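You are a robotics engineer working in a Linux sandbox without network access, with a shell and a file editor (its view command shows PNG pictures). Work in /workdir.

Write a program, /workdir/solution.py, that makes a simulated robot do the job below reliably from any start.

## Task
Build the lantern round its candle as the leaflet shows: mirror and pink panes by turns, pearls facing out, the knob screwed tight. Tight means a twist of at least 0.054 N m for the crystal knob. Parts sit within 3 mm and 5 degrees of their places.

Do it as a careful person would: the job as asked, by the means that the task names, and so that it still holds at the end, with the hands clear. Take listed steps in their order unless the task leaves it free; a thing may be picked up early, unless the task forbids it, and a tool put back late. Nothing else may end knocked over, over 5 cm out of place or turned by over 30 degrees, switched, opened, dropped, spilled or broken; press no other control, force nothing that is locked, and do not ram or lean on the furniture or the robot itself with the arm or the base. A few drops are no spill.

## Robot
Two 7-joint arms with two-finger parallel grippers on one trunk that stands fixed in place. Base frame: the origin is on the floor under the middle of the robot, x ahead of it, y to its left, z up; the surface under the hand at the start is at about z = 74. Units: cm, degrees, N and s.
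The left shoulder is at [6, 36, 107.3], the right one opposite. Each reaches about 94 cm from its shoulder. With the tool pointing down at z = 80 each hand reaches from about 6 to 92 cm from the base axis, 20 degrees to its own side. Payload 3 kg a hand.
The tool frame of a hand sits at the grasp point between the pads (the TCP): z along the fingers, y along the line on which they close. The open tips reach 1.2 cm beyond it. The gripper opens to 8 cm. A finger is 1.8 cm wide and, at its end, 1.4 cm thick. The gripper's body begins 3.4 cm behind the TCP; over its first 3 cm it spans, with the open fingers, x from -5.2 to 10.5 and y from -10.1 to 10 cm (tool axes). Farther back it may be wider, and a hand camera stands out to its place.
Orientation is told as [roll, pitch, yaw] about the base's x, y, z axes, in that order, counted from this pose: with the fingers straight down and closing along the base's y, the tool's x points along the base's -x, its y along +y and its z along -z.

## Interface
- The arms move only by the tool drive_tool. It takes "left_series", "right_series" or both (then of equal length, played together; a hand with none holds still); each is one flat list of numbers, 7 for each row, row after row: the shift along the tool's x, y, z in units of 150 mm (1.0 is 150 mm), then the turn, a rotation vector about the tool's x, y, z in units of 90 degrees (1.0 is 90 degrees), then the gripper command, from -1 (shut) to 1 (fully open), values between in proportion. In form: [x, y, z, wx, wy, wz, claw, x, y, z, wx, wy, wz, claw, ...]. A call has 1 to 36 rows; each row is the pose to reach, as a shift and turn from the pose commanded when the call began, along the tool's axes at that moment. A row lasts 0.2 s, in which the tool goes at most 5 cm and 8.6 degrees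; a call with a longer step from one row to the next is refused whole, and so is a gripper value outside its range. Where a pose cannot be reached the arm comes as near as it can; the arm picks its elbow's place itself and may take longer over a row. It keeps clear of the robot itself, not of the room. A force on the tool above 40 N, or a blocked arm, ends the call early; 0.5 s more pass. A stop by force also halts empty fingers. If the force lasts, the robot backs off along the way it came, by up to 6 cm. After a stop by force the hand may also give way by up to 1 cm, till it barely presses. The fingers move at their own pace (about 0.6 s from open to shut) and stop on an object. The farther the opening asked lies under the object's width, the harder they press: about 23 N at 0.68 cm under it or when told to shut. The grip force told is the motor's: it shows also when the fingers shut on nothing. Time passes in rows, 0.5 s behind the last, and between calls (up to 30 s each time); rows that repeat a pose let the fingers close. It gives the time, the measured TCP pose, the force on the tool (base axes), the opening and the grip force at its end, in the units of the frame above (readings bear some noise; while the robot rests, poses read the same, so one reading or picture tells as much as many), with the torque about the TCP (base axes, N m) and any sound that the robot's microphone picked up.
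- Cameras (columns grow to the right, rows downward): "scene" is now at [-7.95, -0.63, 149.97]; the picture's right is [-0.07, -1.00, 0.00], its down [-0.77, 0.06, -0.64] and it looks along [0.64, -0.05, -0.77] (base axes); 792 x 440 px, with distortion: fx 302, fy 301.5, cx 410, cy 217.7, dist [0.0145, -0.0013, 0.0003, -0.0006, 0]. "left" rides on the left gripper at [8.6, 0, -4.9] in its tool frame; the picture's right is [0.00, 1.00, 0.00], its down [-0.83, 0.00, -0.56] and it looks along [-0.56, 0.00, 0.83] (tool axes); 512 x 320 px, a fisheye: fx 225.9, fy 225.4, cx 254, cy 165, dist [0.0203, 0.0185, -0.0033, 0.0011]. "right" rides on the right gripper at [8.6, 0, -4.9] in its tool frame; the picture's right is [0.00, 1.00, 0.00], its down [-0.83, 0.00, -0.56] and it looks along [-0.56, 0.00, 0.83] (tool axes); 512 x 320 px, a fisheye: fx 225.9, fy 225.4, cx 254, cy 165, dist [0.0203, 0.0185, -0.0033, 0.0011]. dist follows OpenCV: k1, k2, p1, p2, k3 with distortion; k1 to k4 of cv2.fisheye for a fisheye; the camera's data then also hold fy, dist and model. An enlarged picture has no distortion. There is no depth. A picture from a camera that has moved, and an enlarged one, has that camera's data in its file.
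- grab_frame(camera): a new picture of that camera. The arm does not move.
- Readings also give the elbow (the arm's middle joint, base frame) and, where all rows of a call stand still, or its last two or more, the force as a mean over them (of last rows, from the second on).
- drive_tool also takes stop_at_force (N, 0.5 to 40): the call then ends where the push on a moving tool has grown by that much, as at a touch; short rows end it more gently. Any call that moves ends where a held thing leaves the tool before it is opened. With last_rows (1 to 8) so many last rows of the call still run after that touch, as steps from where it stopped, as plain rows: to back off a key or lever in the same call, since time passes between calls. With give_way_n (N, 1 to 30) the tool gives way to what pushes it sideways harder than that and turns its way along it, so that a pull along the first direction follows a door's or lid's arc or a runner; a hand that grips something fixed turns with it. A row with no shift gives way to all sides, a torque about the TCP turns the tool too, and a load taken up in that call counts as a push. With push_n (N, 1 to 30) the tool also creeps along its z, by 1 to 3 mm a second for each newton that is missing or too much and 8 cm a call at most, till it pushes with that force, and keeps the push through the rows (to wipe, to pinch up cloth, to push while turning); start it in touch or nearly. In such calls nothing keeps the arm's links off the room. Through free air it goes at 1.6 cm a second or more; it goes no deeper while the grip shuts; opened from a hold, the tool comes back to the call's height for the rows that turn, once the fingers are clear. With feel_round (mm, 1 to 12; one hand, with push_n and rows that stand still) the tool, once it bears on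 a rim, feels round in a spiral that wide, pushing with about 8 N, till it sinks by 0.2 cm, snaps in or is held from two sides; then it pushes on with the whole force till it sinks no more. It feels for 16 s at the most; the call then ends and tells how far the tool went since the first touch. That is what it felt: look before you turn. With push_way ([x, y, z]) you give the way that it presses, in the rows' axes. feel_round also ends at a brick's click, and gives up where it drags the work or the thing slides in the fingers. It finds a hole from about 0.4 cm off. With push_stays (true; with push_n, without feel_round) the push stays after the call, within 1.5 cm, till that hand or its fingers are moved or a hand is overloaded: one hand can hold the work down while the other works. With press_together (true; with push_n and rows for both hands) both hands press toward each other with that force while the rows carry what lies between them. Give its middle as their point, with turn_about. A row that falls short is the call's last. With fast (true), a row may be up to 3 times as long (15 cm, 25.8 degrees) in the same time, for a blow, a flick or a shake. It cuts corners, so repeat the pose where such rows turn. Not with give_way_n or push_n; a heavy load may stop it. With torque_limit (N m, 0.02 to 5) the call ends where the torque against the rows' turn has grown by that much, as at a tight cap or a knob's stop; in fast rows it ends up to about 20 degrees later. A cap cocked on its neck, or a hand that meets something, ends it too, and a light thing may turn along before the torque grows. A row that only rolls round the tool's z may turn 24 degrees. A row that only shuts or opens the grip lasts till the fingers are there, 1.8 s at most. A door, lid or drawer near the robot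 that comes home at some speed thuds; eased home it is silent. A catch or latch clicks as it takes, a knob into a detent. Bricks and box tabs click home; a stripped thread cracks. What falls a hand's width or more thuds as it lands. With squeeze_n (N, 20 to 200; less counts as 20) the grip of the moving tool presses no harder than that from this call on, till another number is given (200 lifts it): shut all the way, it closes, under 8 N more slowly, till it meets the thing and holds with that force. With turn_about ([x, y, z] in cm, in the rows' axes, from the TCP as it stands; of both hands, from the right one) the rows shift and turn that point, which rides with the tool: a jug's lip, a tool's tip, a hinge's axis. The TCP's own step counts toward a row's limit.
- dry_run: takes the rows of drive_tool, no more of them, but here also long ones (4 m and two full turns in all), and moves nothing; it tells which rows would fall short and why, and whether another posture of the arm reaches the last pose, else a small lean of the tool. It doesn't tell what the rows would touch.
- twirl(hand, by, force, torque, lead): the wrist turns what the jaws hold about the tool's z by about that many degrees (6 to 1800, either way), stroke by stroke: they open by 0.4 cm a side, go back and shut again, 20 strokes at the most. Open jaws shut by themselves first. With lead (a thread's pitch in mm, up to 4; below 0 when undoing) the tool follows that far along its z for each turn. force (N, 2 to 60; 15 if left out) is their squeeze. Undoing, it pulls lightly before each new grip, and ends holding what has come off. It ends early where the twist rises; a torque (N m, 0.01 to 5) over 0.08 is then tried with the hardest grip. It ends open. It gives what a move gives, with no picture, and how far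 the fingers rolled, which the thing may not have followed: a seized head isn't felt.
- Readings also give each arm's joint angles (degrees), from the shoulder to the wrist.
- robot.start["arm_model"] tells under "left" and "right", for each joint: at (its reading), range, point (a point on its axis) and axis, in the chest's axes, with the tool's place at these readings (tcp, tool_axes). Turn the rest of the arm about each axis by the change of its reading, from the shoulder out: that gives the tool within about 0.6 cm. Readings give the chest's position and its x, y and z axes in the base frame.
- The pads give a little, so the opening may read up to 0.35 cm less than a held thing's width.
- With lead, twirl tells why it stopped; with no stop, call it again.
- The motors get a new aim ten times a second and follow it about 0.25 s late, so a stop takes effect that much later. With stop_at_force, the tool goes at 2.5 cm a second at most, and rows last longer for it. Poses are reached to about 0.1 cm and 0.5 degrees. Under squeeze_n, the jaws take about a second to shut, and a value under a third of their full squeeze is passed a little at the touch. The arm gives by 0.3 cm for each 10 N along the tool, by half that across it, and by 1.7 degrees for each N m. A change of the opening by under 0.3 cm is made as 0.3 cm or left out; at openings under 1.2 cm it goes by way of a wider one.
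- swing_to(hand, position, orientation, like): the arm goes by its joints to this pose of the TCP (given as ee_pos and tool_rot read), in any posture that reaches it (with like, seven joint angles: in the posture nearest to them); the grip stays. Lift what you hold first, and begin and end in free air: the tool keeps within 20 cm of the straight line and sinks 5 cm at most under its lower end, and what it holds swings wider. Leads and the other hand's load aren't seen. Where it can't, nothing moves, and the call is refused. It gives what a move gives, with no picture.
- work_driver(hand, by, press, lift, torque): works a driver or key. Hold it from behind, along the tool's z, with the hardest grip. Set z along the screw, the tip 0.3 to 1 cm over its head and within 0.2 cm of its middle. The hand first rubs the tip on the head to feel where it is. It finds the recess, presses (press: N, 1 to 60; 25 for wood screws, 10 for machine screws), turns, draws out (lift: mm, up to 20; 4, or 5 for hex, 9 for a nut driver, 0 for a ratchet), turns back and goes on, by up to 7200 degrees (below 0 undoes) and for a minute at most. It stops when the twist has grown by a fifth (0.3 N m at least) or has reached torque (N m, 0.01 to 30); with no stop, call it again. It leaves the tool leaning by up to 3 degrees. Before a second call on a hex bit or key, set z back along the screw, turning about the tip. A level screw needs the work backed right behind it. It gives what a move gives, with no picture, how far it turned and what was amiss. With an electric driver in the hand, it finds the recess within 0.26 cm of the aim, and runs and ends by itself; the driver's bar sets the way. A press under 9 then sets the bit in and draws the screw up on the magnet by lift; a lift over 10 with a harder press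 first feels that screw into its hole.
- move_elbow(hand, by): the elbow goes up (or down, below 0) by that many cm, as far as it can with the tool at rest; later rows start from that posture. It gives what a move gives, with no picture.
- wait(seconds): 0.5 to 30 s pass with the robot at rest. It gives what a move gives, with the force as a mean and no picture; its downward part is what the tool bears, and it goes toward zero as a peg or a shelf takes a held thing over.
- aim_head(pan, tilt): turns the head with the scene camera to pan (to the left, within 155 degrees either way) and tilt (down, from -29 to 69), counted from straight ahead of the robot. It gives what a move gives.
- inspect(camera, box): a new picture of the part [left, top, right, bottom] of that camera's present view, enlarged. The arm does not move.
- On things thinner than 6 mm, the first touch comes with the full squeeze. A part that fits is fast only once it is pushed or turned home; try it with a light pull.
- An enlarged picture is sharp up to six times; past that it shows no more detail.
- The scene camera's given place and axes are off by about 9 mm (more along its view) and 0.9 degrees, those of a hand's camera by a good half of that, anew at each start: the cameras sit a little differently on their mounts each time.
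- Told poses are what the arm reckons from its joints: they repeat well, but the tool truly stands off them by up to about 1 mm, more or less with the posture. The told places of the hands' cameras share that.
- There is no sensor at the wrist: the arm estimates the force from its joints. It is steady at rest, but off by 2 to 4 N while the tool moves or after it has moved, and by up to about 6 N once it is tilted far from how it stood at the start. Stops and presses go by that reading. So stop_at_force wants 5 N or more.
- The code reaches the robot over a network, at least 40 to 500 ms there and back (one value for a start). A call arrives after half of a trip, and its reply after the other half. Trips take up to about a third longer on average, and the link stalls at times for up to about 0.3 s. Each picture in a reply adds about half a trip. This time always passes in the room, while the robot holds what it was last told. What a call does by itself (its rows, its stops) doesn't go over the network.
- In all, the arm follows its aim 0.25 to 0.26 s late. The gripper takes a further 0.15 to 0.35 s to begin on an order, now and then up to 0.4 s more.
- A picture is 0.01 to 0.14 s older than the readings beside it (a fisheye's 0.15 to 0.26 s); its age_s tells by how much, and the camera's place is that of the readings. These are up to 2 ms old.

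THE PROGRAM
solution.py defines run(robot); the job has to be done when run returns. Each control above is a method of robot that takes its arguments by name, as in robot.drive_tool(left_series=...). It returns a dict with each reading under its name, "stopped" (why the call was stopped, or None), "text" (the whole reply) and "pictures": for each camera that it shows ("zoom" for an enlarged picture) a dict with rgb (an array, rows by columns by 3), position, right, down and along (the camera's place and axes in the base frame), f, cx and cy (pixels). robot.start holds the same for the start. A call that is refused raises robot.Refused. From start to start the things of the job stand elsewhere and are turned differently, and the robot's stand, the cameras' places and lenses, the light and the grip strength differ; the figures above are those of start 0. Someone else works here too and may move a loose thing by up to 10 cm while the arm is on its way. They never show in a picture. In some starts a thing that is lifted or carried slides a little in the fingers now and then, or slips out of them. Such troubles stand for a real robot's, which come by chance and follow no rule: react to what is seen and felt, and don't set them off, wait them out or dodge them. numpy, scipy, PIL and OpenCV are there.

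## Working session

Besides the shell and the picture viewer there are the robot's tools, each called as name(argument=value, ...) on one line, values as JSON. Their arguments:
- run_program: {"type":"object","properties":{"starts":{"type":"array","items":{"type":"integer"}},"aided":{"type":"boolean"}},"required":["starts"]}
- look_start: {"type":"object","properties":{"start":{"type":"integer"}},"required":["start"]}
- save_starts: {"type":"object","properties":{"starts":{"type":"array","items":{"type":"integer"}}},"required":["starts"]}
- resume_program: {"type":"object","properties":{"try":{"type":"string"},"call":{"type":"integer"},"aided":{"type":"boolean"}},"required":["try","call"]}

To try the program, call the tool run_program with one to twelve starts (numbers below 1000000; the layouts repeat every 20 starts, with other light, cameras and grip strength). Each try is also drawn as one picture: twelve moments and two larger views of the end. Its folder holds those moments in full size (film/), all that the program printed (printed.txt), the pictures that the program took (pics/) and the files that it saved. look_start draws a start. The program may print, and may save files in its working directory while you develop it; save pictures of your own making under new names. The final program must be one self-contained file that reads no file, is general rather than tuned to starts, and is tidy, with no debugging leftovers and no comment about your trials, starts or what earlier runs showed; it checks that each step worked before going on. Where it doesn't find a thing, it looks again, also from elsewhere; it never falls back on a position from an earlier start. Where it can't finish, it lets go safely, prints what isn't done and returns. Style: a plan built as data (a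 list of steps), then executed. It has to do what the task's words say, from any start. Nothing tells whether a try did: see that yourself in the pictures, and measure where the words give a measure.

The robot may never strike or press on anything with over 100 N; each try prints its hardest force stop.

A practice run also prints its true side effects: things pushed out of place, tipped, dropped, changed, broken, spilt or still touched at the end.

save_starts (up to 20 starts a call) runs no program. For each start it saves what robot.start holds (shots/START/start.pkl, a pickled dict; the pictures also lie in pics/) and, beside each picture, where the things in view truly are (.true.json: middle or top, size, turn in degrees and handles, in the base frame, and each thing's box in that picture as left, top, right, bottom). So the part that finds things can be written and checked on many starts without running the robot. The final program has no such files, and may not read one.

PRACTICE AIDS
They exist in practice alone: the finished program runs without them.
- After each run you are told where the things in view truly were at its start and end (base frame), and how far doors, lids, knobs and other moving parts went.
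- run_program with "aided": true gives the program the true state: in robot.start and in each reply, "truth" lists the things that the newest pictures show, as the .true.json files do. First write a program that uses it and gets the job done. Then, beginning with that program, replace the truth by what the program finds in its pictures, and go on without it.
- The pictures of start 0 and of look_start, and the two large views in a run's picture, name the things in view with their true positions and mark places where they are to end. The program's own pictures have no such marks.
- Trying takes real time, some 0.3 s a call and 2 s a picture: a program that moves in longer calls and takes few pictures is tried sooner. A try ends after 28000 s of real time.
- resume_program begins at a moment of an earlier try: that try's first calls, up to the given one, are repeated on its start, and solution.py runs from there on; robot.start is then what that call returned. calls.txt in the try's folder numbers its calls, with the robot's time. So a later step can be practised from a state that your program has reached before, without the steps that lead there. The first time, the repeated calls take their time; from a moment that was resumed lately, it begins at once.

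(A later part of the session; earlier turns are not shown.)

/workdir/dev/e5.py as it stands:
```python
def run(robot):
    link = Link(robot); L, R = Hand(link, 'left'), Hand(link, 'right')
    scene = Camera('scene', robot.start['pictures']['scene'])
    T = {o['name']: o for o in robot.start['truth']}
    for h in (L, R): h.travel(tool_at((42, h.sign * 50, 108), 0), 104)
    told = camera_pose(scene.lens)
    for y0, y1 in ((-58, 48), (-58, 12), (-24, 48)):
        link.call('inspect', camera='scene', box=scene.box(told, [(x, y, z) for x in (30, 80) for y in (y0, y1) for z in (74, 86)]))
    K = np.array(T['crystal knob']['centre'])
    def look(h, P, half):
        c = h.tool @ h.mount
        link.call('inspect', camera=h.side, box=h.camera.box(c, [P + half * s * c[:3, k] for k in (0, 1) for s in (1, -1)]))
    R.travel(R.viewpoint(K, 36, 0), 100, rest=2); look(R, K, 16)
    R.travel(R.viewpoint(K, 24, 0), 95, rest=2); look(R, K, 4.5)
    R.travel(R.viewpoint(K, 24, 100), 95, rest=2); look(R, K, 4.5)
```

```bash
cd /workdir && cat src/3_vision.py src/4_robot.py; cat dev/e5.py; cat layouts.txt
```

```text
# ------------------------------------------------------------------ vision

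BINS = 12               # edge directions that the search tells apart


def camera_pose(picture):
    axes = np.array([picture["right"], picture["down"], picture["along"]]).T
    pose = shift(*picture["position"])
    pose[:3, :3] = Rotation.from_matrix(axes).as_matrix()
    return pose


class Camera:
    """A camera's lens, and how it truly sits compared with what is told."""

    def __init__(self, name, picture):
        self.name, self.lens, self.error = name, picture, np.eye(4)

    def box(self, told, points):
        """The part of the plain picture that shows these points."""
        lens, k = self.lens, self.lens["dist"]
        x, y, z = carry(np.linalg.inv(told @ self.error), points).T
        off = np.hypot(x, y) + 1e-9
        if lens["model"] == "fisheye":
            angle = np.arctan2(off, z)
            scale = angle * np.polyval([k[3], k[2], k[1], k[0], 1], angle ** 2) / off
        else:
            scale = np.polyval([k[1], k[0], 1], (off / z) ** 2) / z
        pixels = np.c_[lens["cx"] + lens["f"] * x * scale, lens["cy"] + lens["fy"] * y * scale]
        size = np.array(lens["rgb"].shape[1::-1])
        low = np.clip(pixels.min(0), 0, size - 24)
        return [int(edge) for edge in (*low, *np.clip(pixels.max(0), low + 24, size))]


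class View:
    """An enlarged picture, with the solids that stood in the way when it was taken."""

    def __init__(self, picture, camera, screens=()):
        self.camera, self.told, self.screens = camera, camera_pose(picture), list(screens)
        self.focal, self.centre = picture["f"], np.array([picture["cx"], picture["cy"]])
        self.rgb = picture["rgb"]
        self.size = np.array(self.rgb.shape[1::-1])
        self.image = cv2.GaussianBlur(16 * np.sqrt(self.rgb.astype(np.float32) + 8), (0, 0), 0.8)
        self.maps = {}

    @property
    def pose(self):
        return self.told @ self.camera.error

    def pixels(self, points):
        """Where points given in the camera's own frame show."""
        return self.centre + self.focal * points[..., :2] / np.maximum(points[..., 2:], 0.1)

    def scale(self, place):
        """Pixels to a centimetre at a place."""
        return self.focal / np.linalg.norm(place - place_of(self.pose))

    def outline(self, shape, pose, screens=()):
        """A part's visible samples, their places in the camera's frame and their picture normals."""
        eye, seen = place_of(self.pose), between(self.pose, pose)
        rows = shape.edges(carry(np.linalg.inv(pose), eye))
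        rows = rows[~hidden(carry(pose, rows[:, :3]), eye, [*self.screens, *screens])]
        points = carry(seen, rows[:, :3])
        along = unit(self.pixels(carry(seen, rows[:, :3] + 0.01 * rows[:, 3:6])) - self.pixels(points))
        return rows, points, np.c_[-along[:, 1], along[:, 0]]

    def edge_maps(self, spread):
        """For each direction, the evidence of an edge within so many pixels, less the clutter there."""
        if not self.maps:
            dx, dy = (cv2.Sobel(self.image, cv2.CV_32F, *order) / 8 for order in ((1, 0), (0, 1)))
            best = (dx * dx + dy * dy).argmax(2)[..., None]
            dx, dy = (np.take_along_axis(slope, best, 2)[..., 0] for slope in (dx, dy))
            size, angle = np.hypot(dx, dy), np.arctan2(dy, dx)
            grain = 2.5 * np.median(size) + 0.3
            strength = np.clip((size - grain) / (size + 2 * grain), 0, 1)
            self.maps[0] = [strength * np.cos(angle - b * np.pi / BINS) ** 16 for b in range(BINS)]
        if spread not in self.maps:
            disc = cv2.getStructuringElement(cv2.MORPH_ELLIPSE, (2 * spread + 1,) * 2)
            maps = np.array([cv2.dilate(layer, disc) for layer in self.maps[0]])
            maps[:, [0, -1]] = maps[:, :, [0, -1]] = 0
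            self.maps[spread] = maps - 0.6 * maps.mean(0)
        return self.maps[spread]

    def nearest_edges(self, pixels, normals, contrast, reach):
        """How far along its normal each sample finds an edge, and that edge's strength."""
        steps = np.arange(-reach - 1, reach + 1.01, 0.5)
        profile = 0
        for aside in (-1.5, 0, 1.5):
            start = pixels + aside * np.c_[-normals[:, 1], normals[:, 0]]
            at = (start[:, None] + steps[:, None] * normals[:, None]).astype(np.float32)
            profile += cv2.remap(self.image, at[..., 0], at[..., 1], cv2.INTER_LINEAR,
                                 borderMode=cv2.BORDER_REPLICATE) / 3
        slope, steps = profile[:, 2:] - profile[:, :-2], steps[2:-2]
        size = np.sqrt((slope ** 2).mean(2)) * (contrast[:, None] * slope.mean(2) >= 0)
        before, here, after = size[:, :-2], size[:, 1:-1], size[:, 2:]
        merit = (here >= before) * (here > after) * np.sqrt(here) * np.exp(-(steps / reach) ** 2)
        pick = np.arange(len(pixels)), merit.argmax(1)
        fine = 0.25 * (before - after)[pick] / np.minimum((before - 2 * here + after)[pick], -1e-6)
        return steps[pick[1]] + fine, here[pick] * (merit[pick] > 0)


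def search(views, shape, poses, offsets, cell, screens=(), samples=160):
    """Try each pose moved by each offset; returns (score, pose) of each pose's best offset, best first."""
    found = []
    for pose in poses:
        scores = np.zeros(len(offsets))
        for view in views:
            _, points, normals = view.outline(shape, pose, screens)
            if len(points) < 12:
                continue
            some = np.unique(np.linspace(0, len(points) - 1, samples).astype(int))
            maps = view.edge_maps(max(1, round(0.6 * cell * view.scale(place_of(pose)))))
            bins = np.round(np.arctan2(*normals[some].T[::-1]) / np.pi * BINS).astype(np.int32) % BINS
            moves = (offsets @ view.pose[:3, :3]).astype(np.float32)
            x, y, z = (moves[:, None, k] + points[some, k].astype(np.float32) for k in range(3))
            zoom = np.float32(view.focal) / np.maximum(z, 0.1)
            column, row = (np.clip(side * zoom + np.float32(middle + 0.5), 0, size - 1).astype(np.int32)
                           for side, middle, size in zip((x, y), view.centre, view.size))
            scores += maps.take((bins * view.size[1] + row) * view.size[0] + column).mean(1) / len(views)
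        found.append((scores.max(), shift(*offsets[scores.argmax()]) @ pose))
    return sorted(found, key=lambda item: -item[0])


@dataclass
class Fit:
    pose: np.ndarray
    share: float        # of the visible edge samples, those that lie on an edge in the pictures
    count: int          # visible edge samples


def edge_terms(view, shape, pose, screens, reach):
    """Misses in pixels, their weights and their slopes by the part's pose and by the camera's."""
    rows, points, normals = view.outline(shape, pose, screens)
    pixels = view.pixels(points)
    inside = ((pixels > 4) & (pixels < view.size - 5)).all(1)
    rows, points, normals, pixels = rows[inside], points[inside], normals[inside], pixels[inside]
    if not len(rows):
        return np.zeros(0), np.zeros(0), np.zeros((0, 12)), np.zeros(0)
    scale = view.scale(place_of(pose))
    reach = max(2, round(reach * scale))
    offset, strength = view.nearest_edges(pixels, normals, rows[:, 6], reach)
    pull = np.c_[normals, -(normals * points[:, :2]).sum(1) / points[:, 2]] * view.focal / points[:, 2:]
    push = pull @ between(view.pose, pose)[:3, :3]
    slopes = np.c_[push, np.radians(np.cross(rows[:, :3], push)), -pull, np.radians(np.cross(pull, points))]
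    weights = np.minimum(strength / 6, 1) * (strength > 1.2)
    return -offset, weights, slopes, np.full(len(rows), reach / 4)


def fit(views, shape, pose, slack, screens=(), reach=0.25, camera_slack=(0,) * 6, close=0.035):
    """Pull a part's pose (and the views' one camera, if that has slack) onto the pictures' edges.

    slack gives the doubt of the first pose along and about the part's own axes; 0 holds it fixed.
    """
    slack = np.r_[slack, camera_slack].astype(float)
    free, total = slack > 0, np.zeros(12)
    stiffness = 1 / slack[free] ** 2
    for width in np.r_[np.geomspace(reach, 0.06, 6), 0.05, 0.05]:
        terms = [edge_terms(view, shape, pose, screens, width) for view in views]
        misses, weights, slopes, tolerance = (np.concatenate(part) for part in zip(*terms))
        slopes, step = slopes[:, free], np.zeros(12)
        for _ in range(6):
            left = misses + slopes @ step[free]
            trust = weights / (tolerance ** 2 + left ** 2)
            step[free] = -np.linalg.solve(slopes.T @ (slopes * trust[:, None]) + np.diag(stiffness),
                                          slopes.T @ (trust * misses) + stiffness * total[free])
        total += step
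        pose = pose @ nudge(step[:6])
        if free[6:].any():
            views[0].camera.error = views[0].camera.error @ nudge(step[6:])
    near = np.concatenate([np.full(len(term[0]), max(1.0, close * view.scale(place_of(pose))))
                           for term, view in zip(terms, views)])
    return Fit(pose, float(((np.abs(left) < near) & (weights > 0)).sum() / max(1, len(left))), len(left))


# ------------------------------------------------------------------ the robot

FINGERS_DOWN = np.diag([-1.0, 1.0, -1.0, 1.0])
WRIST_MIDDLE, WRIST_RANGE = -45.0, 164.0        # of the last joint
FULL_OPENING = 8.0


class Trouble(Exception):
    """A step did not work; the text tells what is amiss."""


def tool_at(place, yaw, pitch=0.0):
    """Fingers down; with a pitch above 0 they lean toward the hand's camera."""
    return shift(*place) @ turn(z=yaw) @ turn(y=pitch) @ FINGERS_DOWN


def yaw_and_lean(tool):
    """A tool's turn as a yaw, followed by a lean about a level axis."""
    rotation = tool @ FINGERS_DOWN
    yaw = np.degrees(np.arctan2(rotation[1, 0] - rotation[0, 1], rotation[0, 0] + rotation[1, 1]))
    return yaw, six_of(turn(z=-yaw) @ rotation)[3:]


class Link:
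    """The robot with its newest readings."""

    def __init__(self, robot):
        self.robot, self.readings = robot, robot.start

    def call(self, name, **arguments):
        try:
            reply = getattr(self.robot, name)(**arguments)
        except self.robot.Refused as refusal:
            raise Trouble(f"{name} was refused: {refusal}") from refusal
        if "left_ee_pos" in reply:
            self.readings = reply
        return reply


class Hand:
    def __init__(self, link, side):
        self.link, self.side = link, side
        self.sign = 1 if side == "left" else -1
        self.camera = Camera(side, link.readings["pictures"][side])
        self.mount = between(self.tool, camera_pose(self.camera.lens))
        self.shoulder = np.array(link.readings["arm_model"][side]["point"][0])
        self.aim, self.gap = self.tool, FULL_OPENING

    def reading(self, name):
        return self.link.readings[f"{self.side}_{name}"]

    @property
    def tool(self):
        pose = shift(*self.reading("ee_pos"))
        pose[:3, :3] = Rotation.from_euler("xyz", self.reading("tool_rot"), degrees=True).as_matrix()
        return pose @ FINGERS_DOWN

    @property
    def opening(self):
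        return self.reading("opening")

    def solids(self):
        return carry_solids(self.tool, gripper_solids(self.opening))

    def easy_yaw(self, place):
        """The yaw at which the wrist stands in the middle of its range."""
        return heading(np.asarray(place) - self.shoulder) + self.sign * WRIST_MIDDLE

    def strain(self, tool):
        """How far a pose turns the wrist from the middle of its range."""
        return abs(wrap(yaw_and_lean(tool)[0] - self.easy_yaw(place_of(tool))))

    def path(self, goal, pace):
        """Poses from the present aim to a goal, the wrist turning the way that its range allows."""
        (yaw0, lean0), (yaw1, lean1) = yaw_and_lean(self.aim), yaw_and_lean(goal)
        start, end = place_of(self.aim), place_of(goal)
        easy = self.easy_yaw(start)
        now = easy + self.sign * (self.reading("joint angles")[6] - WRIST_MIDDLE)
        yaw0 = now + wrap(yaw0 - now)
        if abs(wrap(yaw1 - yaw0)) < 10 and np.linalg.norm((end - start)[:2]) < 5:
            yaw1 = yaw0 + wrap(yaw1 - yaw0)
        else:
            yaw1 = self.easy_yaw(end) + wrap(yaw1 - self.easy_yaw(end))
        angle = abs(yaw1 - yaw0) + np.linalg.norm(lean1 - lean0)
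        count = int(np.ceil(max(np.linalg.norm(end - start) / pace, angle / min(8, 4 * pace), 1)))
        return [shift(*start + share * (end - start)) @ turn(z=yaw0 + share * (yaw1 - yaw0))
                @ turn(*lean0 + share * (lean1 - lean0)) @ FINGERS_DOWN
                for share in np.arange(1, count + 1) / count]

    def series(self, poses):
        claw = 2 * self.gap / FULL_OPENING - 1
        rows = [(*six_of(between(self.aim, pose)) / (15, 15, 15, 90, 90, 90), claw) for pose in poses]
        return {f"{self.side}_series": [float(number) for row in rows for number in row]}

    def drive(self, poses, **options):
        """Play poses as rows; returns the reply of the last call made."""
        while poses:
            count = next((k for k, pose in enumerate(poses)
                          if k == 36 or np.linalg.norm(six_of(between(self.aim, pose))[3:]) > 165), len(poses))
            reply = self.link.call("drive_tool", **self.series(poses[:count]), **options)
            self.aim, poses = poses[count - 1], poses[count:]
            miss = six_of(between(self.aim, self.tool))
            if reply["stopped"] or np.linalg.norm(miss[:3]) > 0.5 or np.linalg.norm(miss[3:]) > 1.5:
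                self.aim = self.tool
            if reply["stopped"]:
                break
        return reply

    def move(self, goal, pace=4.0, rest=0, **options):
        """Go straight to a goal through free air."""
        poses = self.path(goal, pace)
        reply = self.drive(poses + poses[-1:] * rest, **options)
        miss = six_of(between(goal, self.tool))
        if reply["stopped"] or np.linalg.norm(miss[:3]) > 1.0 or np.linalg.norm(miss[3:]) > 3:
            raise Trouble(f"the {self.side} hand did not get to {place_of(goal).round()}: {reply['stopped']}")

    def feel(self, goal, force=7.0, pace=0.5):
        """Go toward a goal till something is touched; returns how far short the tool ended."""
        self.drive(self.path(goal, pace), stop_at_force=force)
        return np.linalg.norm(place_of(goal) - place_of(self.tool))

    def travel(self, goal, height, pace=4.0, rest=0):
        """Rise to a safe height, cross over there and come down on the goal."""
        here, there = place_of(self.aim), place_of(goal)
        if here[2] < height - 0.5:
            self.move(placed(self.aim, [*here[:2], height]), pace)
        if there[2] < height - 0.5:
            self.move(placed(goal, [*there[:2], height]), pace)
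        self.move(goal, pace, rest)

    def fingers(self, gap):
        """Set the opening; 0 grips as hard as the hand can."""
        self.gap = gap
        self.drive([self.aim] * 3)
< truncated lines 309-396 >
...7.7] 35.0 7 [73.6, 83.4]
   crystal knob [41.6, -33.7, 76.2] [2.7, 2.8, 3.7] -33.0 80 [74.6, 77.9]
   roof stand [49.5, -27.0, 74.9] [17.0, 24.0, 1.8] -90.0 0 [74.0, 75.8]
   pane stand [48.6, 21.3, 75.3] [16.0, 18.0, 2.6] -72.0 0 [74.0, 76.6]
   lantern leaflet [78.6, 30.7, 87.3] [42.0, 19.3, 26.5] -88.0 0 [74.0, 100.5]
--- 5 [61.74, 30.62, 104.33] [50.08, -11.66, 108.71] [1.2, 48.1]
   lantern frame [58.9, -2.7, 79.0] [13.9, 12.0, 10.0] 177.0 0 [74.0, 84.0]
   pillar candle [52.6, -21.2, 79.3] [4.5, 4.5, 8.7] -117.0 0 [75.0, 83.7]
   mirror pane [60.3, 28.4, 79.9] [4.6, 0.7, 10.6] -63.0 0 [74.6, 85.2]
   pink pane [63.9, 21.3, 79.9] [4.6, 0.7, 10.6] -63.0 0 [74.6, 85.2]
   mirror pane [54.9, 25.7, 79.9] [4.6, 0.7, 10.6] -63.0 0 [74.6, 85.2]
   pink pane [58.6, 18.6, 79.9] [4.6, 0.7, 10.6] -63.0 0 [74.6, 85.2]
   mirror pane [49.6, 23.0, 79.9] [4.6, 0.7, 10.6] -63.0 0 [74.6, 85.2]
   pink pane [53.2, 15.8, 79.9] [4.6, 0.7, 10.6] -63.0 0 [74.6, 85.2]
   lantern roof [68.0, -23.9, 78.7] [13.6, 11.8, 7.7] 3.0 8 [73.6, 83.8]
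   crystal knob [50.6, -31.9, 76.8] [2.7, 2.8, 3.7] -98.0 0 [75.0, 78.7]
   pane stand [56.9, 22.2, 75.3] [16.0, 18.0, 2.6] -63.0 0 [74.0, 76.6]
   lantern leaflet [94.0, 25.6, 87.3] [42.0, 19.3, 26.5] -94.0 0 [74.0, 100.5]
   roof stand [58.7, -28.0, 74.9] [17.0, 24.0, 1.8] -98.0 0 [74.0, 75.8]
--- 6 [53.72, 41.3, 106.76] [59.2, -11.13, 102.48] [10.8, 47.5]
   lantern frame [67.7, 7.7, 79.0] [13.9, 12.0, 10.0] -136.0 0 [74.0, 84.0]
   pillar candle [52.7, -12.1, 79.3] [4.5, 4.5, 8.7] -92.0 0 [75.0, 83.7]
   mirror pane [63.2, 38.3, 79.9] [4.6, 0.7, 10.6] -91.0 0 [74.6, 85.2]
   pink pane [63.0, 30.3, 79.9] [4.6, 0.7, 10.6] -91.0 0 [74.6, 85.2]
   mirror pane [57.2, 38.4, 79.9] [4.6, 0.7, 10.6] -91.0 0 [74.6, 85.2]
   pink pane [57.0, 30.4, 79.9] [4.6, 0.7, 10.6] -91.0 0 [74.6, 85.2]
   mirror pane [51.2, 38.5, 79.9] [4.6, 0.7, 10.6] -91.0 0 [74.6, 85.2]
   pink pane [51.0, 30.5, 79.9] [4.6, 0.7, 10.6] -91.0 0 [74.6, 85.2]
   lantern roof [67.1, -13.3, 78.8] [13.6, 11.8, 7.7] 141.0 0 [75.0, 82.7]
   crystal knob [52.3, -18.5, 76.2] [2.7, 2.8, 3.7] -19.0 80 [74.6, 77.9]
   roof stand [60.1, -16.4, 74.9] [17.0, 24.0, 1.8] -92.0 0 [74.0, 75.8]
   pane stand [57.3, 34.4, 75.3] [16.0, 18.0, 2.6] -91.0 0 [74.0, 76.6]
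   lantern leaflet [91.9, 38.2, 87.3] [42.0, 19.3, 26.5] -91.0 0 [74.0, 100.5]
--- 7 [50.65, 37.34, 105.52] [48.34, -3.66, 101.57] [7.1, 53.1]
   lantern frame [51.3, 1.3, 79.0] [13.9, 12.0, 10.0] 117.0 0 [74.0, 84.0]
   pillar candle [36.5, -18.3, 79.3] [4.5, 4.5, 8.7] -89.0 0 [75.0, 83.7]
   mirror pane [48.5, 28.4, 79.9] [4.6, 0.7, 10.6] -109.0 0 [74.6, 85.2]
   pink pane [45.9, 20.9, 79.9] [4.6, 0.7, 10.6] -109.0 0 [74.6, 85.2]
   mirror pane [42.8, 30.4, 79.9] [4.6, 0.7, 10.6] -109.0 0 [74.6, 85.2]
   pink pane [40.2, 22.8, 79.9] [4.6, 0.7, 10.6] -109.0 0 [74.6, 85.2]
   mirror pane [37.1, 32.4, 79.9] [4.6, 0.7, 10.6] -109.0 0 [74.6, 85.2]
   pink pane [34.5, 24.8, 79.9] [4.6, 0.7, 10.6] -109.0 0 [74.6, 85.2]
   lantern roof [53.1, -17.0, 78.7] [13.6, 11.8, 7.7] -15.0 8 [73.7, 83.8]
   crystal knob [40.8, -24.0, 76.2] [2.7, 2.8, 3.7] 173.0 80 [74.6, 77.9]
   roof stand [44.0, -22.2, 74.9] [17.0, 24.0, 1.8] -89.0 0 [74.0, 75.8]
   pane stand [41.7, 26.6, 75.3] [16.0, 18.0, 2.6] -109.0 0 [74.0, 76.6]
   lantern leaflet [78.7, 20.9, 87.3] [42.0, 19.3, 26.5] -88.0 0 [74.0, 100.5]
--- 8 [61.43, 22.32, 104.04] [50.9, -17.14, 102.94] [-14.0, 47.8]
   lantern frame [58.3, -8.0, 79.0] [13.9, 12.0, 10.0] 108.0 0 [74.0, 84.0]
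   pillar candle [50.8, -28.7, 79.3] [4.5, 4.5, 8.7] -86.0 0 [75.0, 83.7]
   mirror pane [63.5, 15.4, 79.9] [4.6, 0.7, 10.6] -98.0 0 [74.6, 85.2]
   pink pane [62.3, 7.4, 79.9] [4.6, 0.7, 10.6] -98.0 0 [74.6, 85.2]
   mirror pane [57.5, 16.2, 79.9] [4.6, 0.7, 10.6] -98.0 0 [74.6, 85.2]
   pink pane [56.4, 8.3, 79.9] [4.6, 0.7, 10.6] -98.0 0 [74.6, 85.2]
   mirror pane [51.6, 17.0, 79.9] [4.6, 0.7, 10.6] -98.0 0 [74.6, 85.2]
   pink pane [50.5, 9.1, 79.9] [4.6, 0.7, 10.6] -98.0 0 [74.6, 85.2]
   lantern roof [65.1, -38.3, 78.8] [13.6, 11.8, 7.7] -37.0 0 [75.0, 82.7]
   crystal knob [52.3, -39.8, 76.2] [2.7, 2.8, 3.7] 170.0 80 [74.6, 77.9]
   pane stand [57.1, 12.2, 75.3] [16.0, 18.0, 2.6] -98.0 0 [74.0, 76.6]
   roof stand [58.6, -32.2, 74.9] [17.0, 24.0, 1.8] -86.0 0 [74.0, 75.8]
   lantern leaflet [89.8, 12.5, 87.3] [42.0, 19.3, 26.5] -78.0 0 [74.0, 100.5]
--- 9 [53.7, 38.78, 108.08] [67.71, -13.2, 109.98] [-1.2, 47.0]
   lantern frame [58.0, 1.8, 79.0] [13.9, 12.0, 10.0] -33.0 0 [74.0, 84.0]
   pillar candle [51.4, -26.8, 79.3] [4.5, 4.5, 8.7] 152.0 0 [75.0, 83.7]
   mirror pane [62.9, 28.7, 79.9] [4.6, 0.7, 10.6] -83.0 0 [74.6, 85.2]
   pink pane [63.8, 20.8, 79.9] [4.6, 0.7, 10.6] -83.0 0 [74.6, 85.2]
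   mirror pane [56.9, 28.0, 79.9] [4.6, 0.7, 10.6] -83.0 0 [74.6, 85.2]
   pink pane [57.9, 20.1, 79.9] [4.6, 0.7, 10.6] -83.0 0 [74.6, 85.2]
   mirror pane [51.0, 27.3, 79.9] [4.6, 0.7, 10.6] -83.0 0 [74.6, 85.2]
   pink pane [51.9, 19.4, 79.9] [4.6, 0.7, 10.6] -83.0 0 [74.6, 85.2]
   lantern roof [65.8, -27.4, 78.8] [13.6, 11.8, 7.7] -27.0 0 [75.0, 82.7]
   crystal knob [52.9, -33.4, 76.8] [2.7, 2.8, 3.7] -81.0 0 [75.0, 78.7]
   pane stand [57.6, 24.1, 75.3] [16.0, 18.0, 2.6] -83.0 0 [74.0, 76.6]
   roof stand [59.5, -27.3, 74.9] [17.0, 24.0, 1.8] -81.0 0 [74.0, 75.8]
--- 10 [53.06, 36.32, 106.31] [61.68, -19.25, 107.17] [-5.6, 49.0]
   lantern frame [55.0, -1.5, 79.0] [13.9, 12.0, 10.0] 56.0 0 [74.0, 84.0]
   pillar candle [46.0, -23.1, 79.3] [4.5, 4.5, 8.7] -93.0 0 [75.0, 83.7]
   mirror pane [62.0, 25.2, 79.9] [4.6, 0.7, 10.6] -90.0 0 [74.6, 85.2]
   pink pane [62.0, 17.2, 79.9] [4.6, 0.7, 10.6] -90.0 0 [74.6, 85.2]
   mirror pane [56.0, 25.2, 79.9] [4.6, 0.7, 10.6] -90.0 0 [74.6, 85.2]
   pink pane [56.0, 17.2, 79.9] [4.6, 0.7, 10.6] -90.0 0 [74.6, 85.2]
   mirror pane [50.0, 25.2, 79.9] [4.6, 0.7, 10.6] -90.0 0 [74.6, 85.2]
   pink pane [50.0, 17.2, 79.9] [4.6, 0.7, 10.6] -90.0 0 [74.6, 85.2]
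   lantern roof [58.3, -27.9, 78.8] [13.6, 11.8, 7.7] -93.0 0 [75.0, 82.7]
   crystal knob [47.5, -34.9, 76.2] [2.7, 2.8, 3.7] 155.0 80 [74.6, 77.9]
   pane stand [56.2, 21.2, 75.3] [16.0, 18.0, 2.6] -90.0 0 [74.0, 76.6]
   roof stand [53.3, -27.6, 74.9] [17.0, 24.0, 1.8] -93.0 0 [74.0, 75.8]
   lantern leaflet [85.8, 24.9, 87.3] [42.0, 19.3, 26.5] -85.0 0 [74.0, 100.5]
--- 11 [62.38, 13.65, 105.0] [53.02, -32.73, 101.03] [-13.7, 48.0]
   lantern frame [57.1, -14.9, 79.0] [13.9, 12.0, 10.0] -54.0 0 [74.0, 84.0]
   pillar candle [40.4, -30.7, 79.3] [4.5, 4.5, 8.7] -54.0 0 [75.0, 83.7]
   mirror pane [56.3, 9.1, 79.9] [4.6, 0.7, 10.6] -90.0 0 [74.6, 85.2]
   pink pane [56.4, 1.1, 79.9] [4.6, 0.7, 10.6] -90.0 0 [74.6, 85.2]
   mirror pane [50.3, 9.0, 79.9] [4.6, 0.7, 10.6] -90.0 0 [74.6, 85.2]
   pink pane [50.4, 1.0, 79.9] [4.6, 0.7, 10.6] -90.0 0 [74.6, 85.2]
   mirror pane [44.3, 9.0, 79.9] [4.6, 0.7, 10.6] -90.0 0 [74.6, 85.2]
   pink pane [44.4, 1.0, 79.9] [4.6, 0.7, 10.6] -90.0 0 [74.6, 85.2]
   lantern roof [57.6, -45.7, 78.6] [13.6, 11.8, 7.7] 25.0 7 [74.0, 83.2]
   crystal knob [42.0, -42.0, 76.8] [2.7, 2.8, 3.7] -90.0 0 [75.0, 78.7]
   roof stand [49.5, -37.0, 74.9] [17.0, 24.0, 1.8] -90.0 0 [74.0, 75.8]
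   lantern leaflet [82.1, 13.4, 87.3] [42.0, 19.3, 26.5] -85.0 0 [74.0, 100.5]
   pane stand [50.6, 5.0, 75.3] [16.0, 18.0, 2.6] -90.0 0 [74.0, 76.6]
--- 12 [51.7, 19.12, 103.95] [61.05, -28.47, 99.87] [-25.5, 41.9]
   lantern frame [54.3, -16.0, 79.0] [13.9, 12.0, 10.0] 57.0 0 [74.0, 84.0]
   pillar candle [41.7, -32.7, 79.3] [4.5, 4.5, 8.7] -106.0 0 [75.0, 83.7]
   mirror pane [54.1, 13.5, 79.9] [4.6, 0.7, 10.6] -90.0 0 [74.6, 85.2]
   pink pane [54.0, 5.5, 79.9] [4.6, 0.7, 10.6] -90.0 0 [74.6, 85.2]
   mirror pane [48.1, 13.5, 79.9] [4.6, 0.7, 10.6] -90.0 0 [74.6, 85.2]
   pink pane [48.0, 5.5, 79.9] [4.6, 0.7, 10.6] -90.0 0 [74.6, 85.2]
   mirror pane [42.1, 13.5, 79.9] [4.6, 0.7, 10.6] -90.0 0 [74.6, 85.2]
   pink pane [42.0, 5.5, 79.9] [4.6, 0.7, 10.6] -90.0 0 [74.6, 85.2]
   lantern roof [57.1, -45.6, 78.8] [13.6, 11.8, 7.7] -179.0 9 [73.9, 83.6]
   crystal knob [46.8, -41.6, 76.2] [2.7, 2.8, 3.7] 27.0 80 [74.6, 77.9]
   roof stand [50.6, -37.1, 74.9] [17.0, 24.0, 1.8] -87.0 0 [74.0, 75.8]
   pane stand [48.3, 9.5, 75.3] [16.0, 18.0, 2.6] -90.0 0 [74.0, 76.6]
   lantern leaflet [78.9, 18.3, 87.3] [42.0, 19.3, 26.5] -79.0 0 [74.0, 100.5]
--- 13 [49.59, 34.13, 100.88] [60.45, -15.7, 99.52] [-4.0, 46.1]
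   lantern frame [69.7, 4.4, 79.0] [13.9, 12.0, 10.0] 68.0 0 [74.0, 84.0]
   pillar candle [59.5, -17.2, 79.3] [4.5, 4.5, 8.7] -7.0 0 [75.0, 83.7]
   mirror pane [66.8, 30.1, 79.9] [4.6, 0.7, 10.6] -84.0 0 [74.6, 85.2]
   pink pane [67.6, 22.2, 79.9] [4.6, 0.7, 10.6] -84.0 0 [74.6, 85.2]
   mirror pane [60.8, 29.5, 79.9] [4.6, 0.7, 10.6] -84.0 0 [74.6, 85.2]
   pink pane [61.7, 21.5, 79.9] [4.6, 0.7, 10.6] -84.0 0 [74.6, 85.2]
   mirror pane [54.8, 28.8, 79.9] [4.6, 0.7, 10.6] -84.0 0 [74.6, 85.2]
   pink pane [55.7, 20.8, 79.9] [4.6, 0.7, 10.6] -84.0 0 [74.6, 85.2]
   lantern roof [67.1, -27.0, 78.8] [13.6, 11.8, 7.7] 68.0 0 [75.0, 82.7]
   crystal knob [56.5, -23.9, 76.8] [2.7, 2.8, 3.7] -117.0 0 [75.0, 78.7]
   roof stand [65.5, -22.8, 74.9] [17.0, 24.0, 1.8] -117.0 0 [74.0, 75.8]
   pane stand [61.4, 25.5, 75.3] [16.0, 18.0, 2.6] -84.0 0 [74.0, 76.6]
--- 14 [47.0, 25.38, 108.61] [47.5, -20.57, 103.44] [-2.1, 44.6]
   lantern frame [67.8, -8.9, 79.0] [13.9, 12.0, 10.0] 12.0 0 [74.0, 84.0]
   pillar candle [56.7, -29.8, 79.3] [4.5, 4.5, 8.7] -81.0 0 [75.0, 83.7]
   mirror pane [69.7, 23.0, 79.9] [4.6, 0.7, 10.6] -92.0 0 [74.6, 85.2]
   pink pane [69.3, 15.1, 79.9] [4.6, 0.7, 10.6] -92.0 0 [74.6, 85.2]
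   mirror pane [63.7, 23.3, 79.9] [4.6, 0.7, 10.6] -92.0 0 [74.6, 85.2]
   pink pane [63.3, 15.3, 79.9] [4.6, 0.7, 10.6] -92.0 0 [74.6, 85.2]
   mirror pane [57.7, 23.5, 79.9] [4.6, 0.7, 10.6] -92.0 0 [74.6, 85.2]
   pink pane [57.3, 15.5, 79.9] [4.6, 0.7, 10.6] -92.0 0 [74.6, 85.2]
   lantern roof [70.3, -35.3, 78.8] [13.6, 11.8, 7.7] 174.0 0 [75.0, 82.7]
   crystal knob [58.1, -38.7, 76.8] [2.7, 2.8, 3.7] -81.0 0 [75.0, 78.7]
   roof stand [64.7, -32.6, 74.9] [17.0, 24.0, 1.8] -81.0 0 [74.0, 75.8]
   pane stand [63.7, 19.3, 75.3] [16.0, 18.0, 2.6] -92.0 0 [74.0, 76.6]
--- 15 [46.41, 24.78, 104.88] [56.99, -12.68, 103.43] [-6.2, 51.3]
   lantern frame [50.4, -3.0, 79.0] [13.9, 12.0, 10.0] -57.0 0 [74.0, 84.0]
   pillar candle [43.9, -21.5, 79.3] [4.5, 4.5, 8.7] -84.0 0 [75.0, 83.7]
   mirror pane [56.6, 24.1, 79.9] [4.6, 0.7, 10.6] -115.0 0 [74.6, 85.2]
   pink pane [53.3, 16.8, 79.9] [4.6, 0.7, 10.6] -115.0 0 [74.6, 85.2]
   mirror pane [51.1, 26.6, 79.9] [4.6, 0.7, 10.6] -115.0 0 [74.6, 85.2]
   pink pane [47.8, 19.3, 79.9] [4.6, 0.7, 10.6] -115.0 0 [74.6, 85.2]
   mirror pane [45.7, 29.1, 79.9] [4.6, 0.7, 10.6] -115.0 0 [74.6, 85.2]
   pink pane [42.3, 21.8, 79.9] [4.6, 0.7, 10.6] -115.0 0 [74.6, 85.2]
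   lantern roof [55.7, -30.0, 78.8] [13.6, 11.8, 7.7] -99.0 0 [75.0, 82.7]
   crystal knob [44.3, -32.4, 76.2] [2.7, 2.8, 3.7] 73.0 80 [74.6, 77.9]
   pane stand [49.6, 22.9, 75.3] [16.0, 18.0, 2.6] -115.0 0 [74.0, 76.6]
   roof stand [50.8, -29.2, 74.9] [17.0, 24.0, 1.8] -99.0 0 [74.0, 75.8]
   lantern leaflet [80.0, 30.1, 87.3] [42.0, 19.3, 26.5] -85.0 0 [74.0, 100.5]
--- 16 [48.12, 28.66, 110.38] [50.27, -18.47, 105.01] [-0.9, 44.4]
   lantern frame [72.4, -2.7, 79.0] [13.9, 12.0, 10.0] -17.0 0 [74.0, 84.0]
   pillar candle [55.8, -25.2, 79.3] [4.5, 4.5, 8.7] -86.0 0 [75.0, 83.7]
   mirror pane [68.5, 24.0, 79.9] [4.6, 0.7, 10.6] -95.0 0 [74.6, 85.2]
   pink pane [67.7, 16.1, 79.9] [4.6, 0.7, 10.6] -95.0 0 [74.6, 85.2]
   mirror pane [62.5, 24.6, 79.9] [4.6, 0.7, 10.6] -95.0 0 [74.6, 85.2]
   pink pane [61.8, 16.7, 79.9] [4.6, 0.7, 10.6] -95.0 0 [74.6, 85.2]
   mirror pane [56.6, 25.2, 79.9] [4.6, 0.7, 10.6] -95.0 0 [74.6, 85.2]
   pink pane [55.8, 17.2, 79.9] [4.6, 0.7, 10.6] -95.0 0 [74.6, 85.2]
   lantern roof [68.4, -31.4, 78.8] [13.6, 11.8, 7.7] 31.0 0 [75.0, 82.7]
   crystal knob [56.4, -34.2, 76.8] [2.7, 2.8, 3.7] -86.0 0 [75.0, 78.7]
   roof stand [63.5, -28.8, 74.9] [17.0, 24.0, 1.8] -86.0 0 [74.0, 75.8]
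   pane stand [62.3, 20.6, 75.3] [16.0, 18.0, 2.6] -95.0 0 [74.0, 76.6]
--- 17 [46.46, 22.81, 106.36] [60.66, -13.14, 106.72] [-4.1, 47.1]
   lantern frame [55.2, -3.4, 79.0] [13.9, 12.0, 10.0] -174.0 0 [74.0, 84.0]
   pillar candle [47.2, -25.0, 79.3] [4.5, 4.5, 8.7] -82.0 0 [75.0, 83.7]
   mirror pane [60.4, 22.3, 79.9] [4.6, 0.7, 10.6] -104.0 0 [74.6, 85.2]
   pink pane [58.5, 14.5, 79.9] [4.6, 0.7, 10.6] -104.0 0 [74.6, 85.2]
   mirror pane [54.6, 23.7, 79.9] [4.6, 0.7, 10.6] -104.0 0 [74.6, 85.2]
   pink pane [52.6, 15.9, 79.9] [4.6, 0.7, 10.6] -104.0 0 [74.6, 85.2]
   mirror pane [48.7, 25.2, 79.9] [4.6, 0.7, 10.6] -104.0 0 [74.6, 85.2]
   pink pane [46.8, 17.4, 79.9] [4.6, 0.7, 10.6] -104.0 0 [74.6, 85.2]
   lantern roof [62.6, -19.0, 78.6] [13.6, 11.8, 7.7] 105.0 7 [73.6, 83.5]
   crystal knob [50.8, -32.4, 76.2] [2.7, 2.8, 3.7] -177.0 80 [74.6, 77.9]
   pane stand [53.8, 19.8, 75.3] [16.0, 18.0, 2.6] -104.0 0 [74.0, 76.6]
   roof stand [55.2, -27.9, 74.9] [17.0, 24.0, 1.8] -82.0 0 [74.0, 75.8]
--- 18 [46.36, 25.36, 100.49] [55.2, -21.4, 101.16] [1.9, 48.5]
   lantern frame [61.7, -2.4, 79.0] [13.9, 12.0, 10.0] 68.0 0 [74.0, 84.0]
   pillar candle [50.5, -22.1, 79.3] [4.5, 4.5, 8.7] -80.0 0 [75.0, 83.7]
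   mirror pane [63.3, 26.0, 79.9] [4.6, 0.7, 10.6] -96.0 0 [74.6, 85.2]
   pink pane [62.5, 18.1, 79.9] [4.6, 0.7, 10.6] -96.0 0 [74.6, 85.2]
   mirror pane [57.3, 26.6, 79.9] [4.6, 0.7, 10.6] -96.0 0 [74.6, 85.2]
   pink pane [56.5, 18.7, 79.9] [4.6, 0.7, 10.6] -96.0 0 [74.6, 85.2]
   mirror pane [51.3, 27.2, 79.9] [4.6, 0.7, 10.6] -96.0 0 [74.6, 85.2]
   pink pane [50.5, 19.2, 79.9] [4.6, 0.7, 10.6] -96.0 0 [74.6, 85.2]
   lantern roof [66.7, -27.9, 78.8] [13.6, 11.8, 7.7] -108.0 0 [75.0, 82.7]
   crystal knob [53.7, -31.3, 76.2] [2.7, 2.8, 3.7] -142.0 80 [74.6, 77.9]
   roof stand [58.6, -24.8, 74.9] [17.0, 24.0, 1.8] -80.0 0 [74.0, 75.8]
   pane stand [57.1, 22.6, 75.3] [16.0, 18.0, 2.6] -96.0 0 [74.0, 76.6]
--- 19 [43.71, 32.0, 103.09] [64.68, -11.02, 110.25] [6.5, 46.7]
   lantern frame [65.2, 7.9, 79.0] [13.9, 12.0, 10.0] -48.0 0 [74.0, 84.0]
   pillar candle [53.4, -20.5, 79.3] [4.5, 4.5, 8.7] 172.0 0 [75.0, 83.7]
   mirror pane [65.3, 33.7, 79.9] [4.6, 0.7, 10.6] -78.0 0 [74.6, 85.2]
   pink pane [66.9, 25.8, 79.9] [4.6, 0.7, 10.6] -78.0 0 [74.6, 85.2]
   mirror pane [59.4, 32.5, 79.9] [4.6, 0.7, 10.6] -78.0 0 [74.6, 85.2]
   pink pane [61.0, 24.6, 79.9] [4.6, 0.7, 10.6] -78.0 0 [74.6, 85.2]
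   mirror pane [53.5, 31.3, 79.9] [4.6, 0.7, 10.6] -78.0 0 [74.6, 85.2]
   pink pane [55.1, 23.4, 79.9] [4.6, 0.7, 10.6] -78.0 0 [74.6, 85.2]
   lantern roof [68.3, -17.0, 78.7] [13.6, 11.8, 7.7] 90.0 8 [73.6, 83.7]
   crystal knob [52.7, -27.8, 76.2] [2.7, 2.8, 3.7] -88.0 80 [74.6, 77.9]
   pane stand [60.4, 28.6, 75.3] [16.0, 18.0, 2.6] -78.0 0 [74.0, 76.6]
   roof stand [60.2, -24.0, 74.9] [17.0, 24.0, 1.8] -75.0 0 [74.0, 75.8]
```

```bash
cd /workdir && tail -30 src/4_robot.py; cat dev/e5.py; head -60 layouts.txt; cat dev/mont.py; ls dev runs
```

```text
        reply = self.drive(poses + poses[-1:] * rest, **options)
        miss = six_of(between(goal, self.tool))
        if reply["stopped"] or np.linalg.norm(miss[:3]) > 1.0 or np.linalg.norm(miss[3:]) > 3:
            raise Trouble(f"the {self.side} hand did not get to {place_of(goal).round()}: {reply['stopped']}")

    def feel(self, goal, force=7.0, pace=0.5):
        """Go toward a goal till something is touched; returns how far short the tool ended."""
        self.drive(self.path(goal, pace), stop_at_force=force)
        return np.linalg.norm(place_of(goal) - place_of(self.tool))

    def travel(self, goal, height, pace=4.0, rest=0):
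        """Rise to a safe height, cross over there and come down on the goal."""
        here, there = place_of(self.aim), place_of(goal)
        if here[2] < height - 0.5:
            self.move(placed(self.aim, [*here[:2], height]), pace)
        if there[2] < height - 0.5:
            self.move(placed(goal, [*there[:2], height]), pace)
        self.move(goal, pace, rest)

    def fingers(self, gap):
        """Set the opening; 0 grips as hard as the hand can."""
        self.gap = gap
        self.drive([self.aim] * 3)

    def viewpoint(self, target, distance, yaw, pitch=0.0, angle=26.0):
        """The tool pose whose camera sees a target at an angle from the fingers' direction."""
        sight = np.array([-np.sin(np.radians(angle)), 0, np.cos(np.radians(angle))])
        return tool_at(target, yaw, pitch) @ shift(*-place_of(self.mount) - distance * sight)


def run(robot):
    link = Link(robot); L, R = Hand(link, 'left'), Hand(link, 'right')
    scene = Camera('scene', robot.start['pictures']['scene'])
    T = {o['name']: o for o in robot.start['truth']}
    for h in (L, R): h.travel(tool_at((42, h.sign * 50, 108), 0), 104)
    told = camera_pose(scene.lens)
    for y0, y1 in ((-58, 48), (-58, 12), (-24, 48)):
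        link.call('inspect', camera='scene', box=scene.box(told, [(x, y, z) for x in (30, 80) for y in (y0, y1) for z in (74, 86)]))
    K = np.array(T['crystal knob']['centre'])
    def look(h, P, half):
        c = h.tool @ h.mount
        link.call('inspect', camera=h.side, box=h.camera.box(c, [P + half * s * c[:3, k] for k in (0, 1) for s in (1, -1)]))
    R.travel(R.viewpoint(K, 36, 0), 100, rest=2); look(R, K, 16)
    R.travel(R.viewpoint(K, 24, 0), 95, rest=2); look(R, K, 4.5)
    R.travel(R.viewpoint(K, 24, 100), 95, rest=2); look(R, K, 4.5)
--- 0 [49.91, 18.64, 104.92] [63.66, -25.54, 106.82] [-4.2, 50.4]
   lantern frame [57.9, -9.0, 79.0] [13.9, 12.0, 10.0] -22.0 0 [74.0, 84.0]
   pillar candle [43.4, -28.9, 79.3] [4.5, 4.5, 8.7] -86.0 0 [75.0, 83.7]
   mirror pane [53.5, 18.3, 79.9] [4.6, 0.7, 10.6] -112.0 0 [74.6, 85.2]
   pink pane [50.5, 10.9, 79.9] [4.6, 0.7, 10.6] -112.0 0 [74.6, 85.2]
   mirror pane [48.0, 20.6, 79.9] [4.6, 0.7, 10.6] -112.0 0 [74.6, 85.2]
   pink pane [44.9, 13.2, 79.9] [4.6, 0.7, 10.6] -112.0 0 [74.6, 85.2]
   mirror pane [42.4, 22.9, 79.9] [4.6, 0.7, 10.6] -112.0 0 [74.6, 85.2]
   pink pane [39.4, 15.5, 79.9] [4.6, 0.7, 10.6] -112.0 0 [74.6, 85.2]
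   lantern roof [57.1, -26.7, 78.8] [13.6, 11.8, 7.7] -14.0 0 [75.0, 82.7]
   crystal knob [43.5, -40.8, 76.2] [2.7, 2.8, 3.7] 44.0 80 [74.6, 77.9]
   pane stand [46.6, 16.8, 75.3] [16.0, 18.0, 2.6] -112.0 0 [74.0, 76.6]
   roof stand [51.2, -32.3, 74.9] [17.0, 24.0, 1.8] -86.0 0 [74.0, 75.8]
   lantern leaflet [85.4, 15.9, 87.3] [42.0, 19.3, 26.5] -77.0 0 [74.0, 100.5]
--- 1 [61.81, 30.46, 103.06] [51.02, -16.7, 108.36] [-2.2, 47.2]
   lantern frame [61.2, -2.5, 79.0] [13.9, 12.0, 10.0] 3.0 0 [74.0, 84.0]
   pillar candle [50.3, -23.0, 79.3] [4.5, 4.5, 8.7] -91.0 0 [75.0, 83.7]
   mirror pane [60.1, 21.5, 79.9] [4.6, 0.7, 10.6] -95.0 0 [74.6, 85.2]
   pink pane [59.4, 13.5, 79.9] [4.6, 0.7, 10.6] -95.0 0 [74.6, 85.2]
   mirror pane [54.1, 22.0, 79.9] [4.6, 0.7, 10.6] -95.0 0 [74.6, 85.2]
   pink pane [53.4, 14.0, 79.9] [4.6, 0.7, 10.6] -95.0 0 [74.6, 85.2]
   mirror pane [48.1, 22.5, 79.9] [4.6, 0.7, 10.6] -95.0 0 [74.6, 85.2]
   pink pane [47.4, 14.5, 79.9] [4.6, 0.7, 10.6] -95.0 0 [74.6, 85.2]
   lantern roof [61.2, -20.6, 78.8] [13.6, 11.8, 7.7] -96.0 0 [75.0, 82.7]
   crystal knob [48.8, -32.4, 76.2] [2.7, 2.8, 3.7] -64.0 80 [74.6, 77.9]
   pane stand [53.9, 18.0, 75.3] [16.0, 18.0, 2.6] -95.0 0 [74.0, 76.6]
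   lantern leaflet [90.6, 22.3, 87.3] [42.0, 19.3, 26.5] -90.0 0 [74.0, 100.5]
   roof stand [57.8, -27.1, 74.9] [17.0, 24.0, 1.8] -91.0 0 [74.0, 75.8]
--- 2 [48.31, 21.37, 107.9] [62.33, -23.05, 107.88] [-9.7, 50.8]
   lantern frame [48.9, -9.6, 79.0] [13.9, 12.0, 10.0] 160.0 0 [74.0, 84.0]
   pillar candle [43.1, -39.5, 79.3] [4.5, 4.5, 8.7] -74.0 0 [75.0, 83.7]
   mirror pane [51.8, 15.6, 79.9] [4.6, 0.7, 10.6] -92.0 0 [74.6, 85.2]
   pink pane [51.5, 7.6, 79.9] [4.6, 0.7, 10.6] -92.0 0 [74.6, 85.2]
   mirror pane [45.8, 15.9, 79.9] [4.6, 0.7, 10.6] -92.0 0 [74.6, 85.2]
   pink pane [45.5, 7.9, 79.9] [4.6, 0.7, 10.6] -92.0 0 [74.6, 85.2]
   mirror pane [39.8, 16.1, 79.9] [4.6, 0.7, 10.6] -92.0 0 [74.6, 85.2]
   pink pane [39.6, 8.1, 79.9] [4.6, 0.7, 10.6] -92.0 0 [74.6, 85.2]
   lantern roof [56.9, -35.9, 78.8] [13.6, 11.8, 7.7] 2.0 0 [75.0, 82.7]
   crystal knob [46.8, -44.5, 76.2] [2.7, 2.8, 3.7] -163.0 80 [74.6, 77.9]
   pane stand [45.9, 11.9, 75.3] [16.0, 18.0, 2.6] -92.0 0 [74.0, 76.6]
   roof stand [51.4, -41.3, 74.9] [17.0, 24.0, 1.8] -74.0 0 [74.0, 75.8]
   lantern leaflet [84.7, 12.5, 87.3] [42.0, 19.3, 26.5] -100.0 0 [74.0, 100.5]
--- 3 [50.28, 33.22, 101.65] [48.2, -5.23, 101.52] [6.4, 49.2]
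   lantern frame [59.0, 2.7, 79.0] [13.9, 12.0, 10.0] -115.0 0 [74.0, 84.0]
   pillar candle [52.8, -19.4, 79.3] [4.5, 4.5, 8.7] -7.0 0 [75.0, 83.7]
   mirror pane [62.9, 32.6, 79.9] [4.6, 0.7, 10.6] -78.0 0 [74.6, 85.2]
   pink pane [64.5, 24.7, 79.9] [4.6, 0.7, 10.6] -78.0 0 [74.6, 85.2]
   mirror pane [57.0, 31.3, 79.9] [4.6, 0.7, 10.6] -78.0 0 [74.6, 85.2]
   pink pane [58.7, 23.5, 79.9] [4.6, 0.7, 10.6] -78.0 0 [74.6, 85.2]
   mirror pane [51.1, 30.1, 79.9] [4.6, 0.7, 10.6] -78.0 0 [74.6, 85.2]
   pink pane [52.8, 22.2, 79.9] [4.6, 0.7, 10.6] -78.0 0 [74.6, 85.2]
   lantern roof [65.3, -18.7, 78.8] [13.6, 11.8, 7.7] -29.0 0 [75.0, 82.7]
   crystal knob [48.7, -28.1, 76.2] [2.7, 2.8, 3.7] -45.0 80 [74.6, 77.9]
   pane stand [58.0, 27.4, 75.3] [16.0, 18.0, 2.6] -78.0 0 [74.0, 76.6]
   roof stand [57.8, -22.6, 74.9] [17.0, 24.0, 1.8] -92.0 0 [74.0, 75.8]
   lantern leaflet [90.4, 33.5, 87.3] [42.0, 19.3, 26.5] -82.0 0 [74.0, 100.5]
--- 4 [52.68, 33.03, 105.35] [56.73, -17.65, 104.68] [-6.5, 49.7]
   lantern frame [48.7, 1.1, 79.0] [13.9, 12.0, 10.0] 96.0 0 [74.0, 84.0]
   pillar candle [44.3, -23.8, 79.3] [4.5, 4.5, 8.7] 17.0 0 [75.0, 83.7]
   mirror pane [52.9, 26.9, 79.9] [4.6, 0.7, 10.6] -72.0 0 [74.6, 85.2]
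import sys, cv2, numpy as np
def mont(files, out, cols=2, scale=1.0, label=True):
    ims=[cv2.imread(f) if isinstance(f,str) else f for f in files]
    ims=[cv2.resize(i,None,fx=scale,fy=scale,interpolation=cv2.INTER_AREA if scale<1 else cv2.INTER_CUBIC) for i in ims]
    H=max(i.shape[0] for i in ims); W=max(i.shape[1] for i in ims)
    rows=(len(ims)+cols-1)//cols
    M=np.zeros((rows*H,cols*W,3),np.uint8)
    for k,i in enumerate(ims):
        r,c=divmod(k,cols); M[r*H:r*H+i.shape[0],c*W:c*W+i.shape[1]]=i
        if label and isinstance(files[k],str): cv2.putText(M,'/'.join(files[k].split('/')[-3::2])[-28:],(c*W+3,r*H+12),0,0.4,(0,255,255),1)
    cv2.imwrite(out,M)
if __name__=='__main__':
    mont(sys.argv[4:],sys.argv[1],int(sys.argv[2]),float(sys.argv[3]))
dev:
base.py
e1.py
e2.py
e3.py
e4.py
e5.py
hook.py
lantern.py
m_frame.py
m_frame2.py
m_frame3.py
m_knob.py
m_rest.py
mont.py
mount_s1.pkl
rect.py
tools.py
vis0.py
x_s1.pkl

runs:
002_start1
003_start0
004_start0
005_start1
006_start1
007_start11
007_start12
007_start16
007_start4
007_start5
007_start7
```

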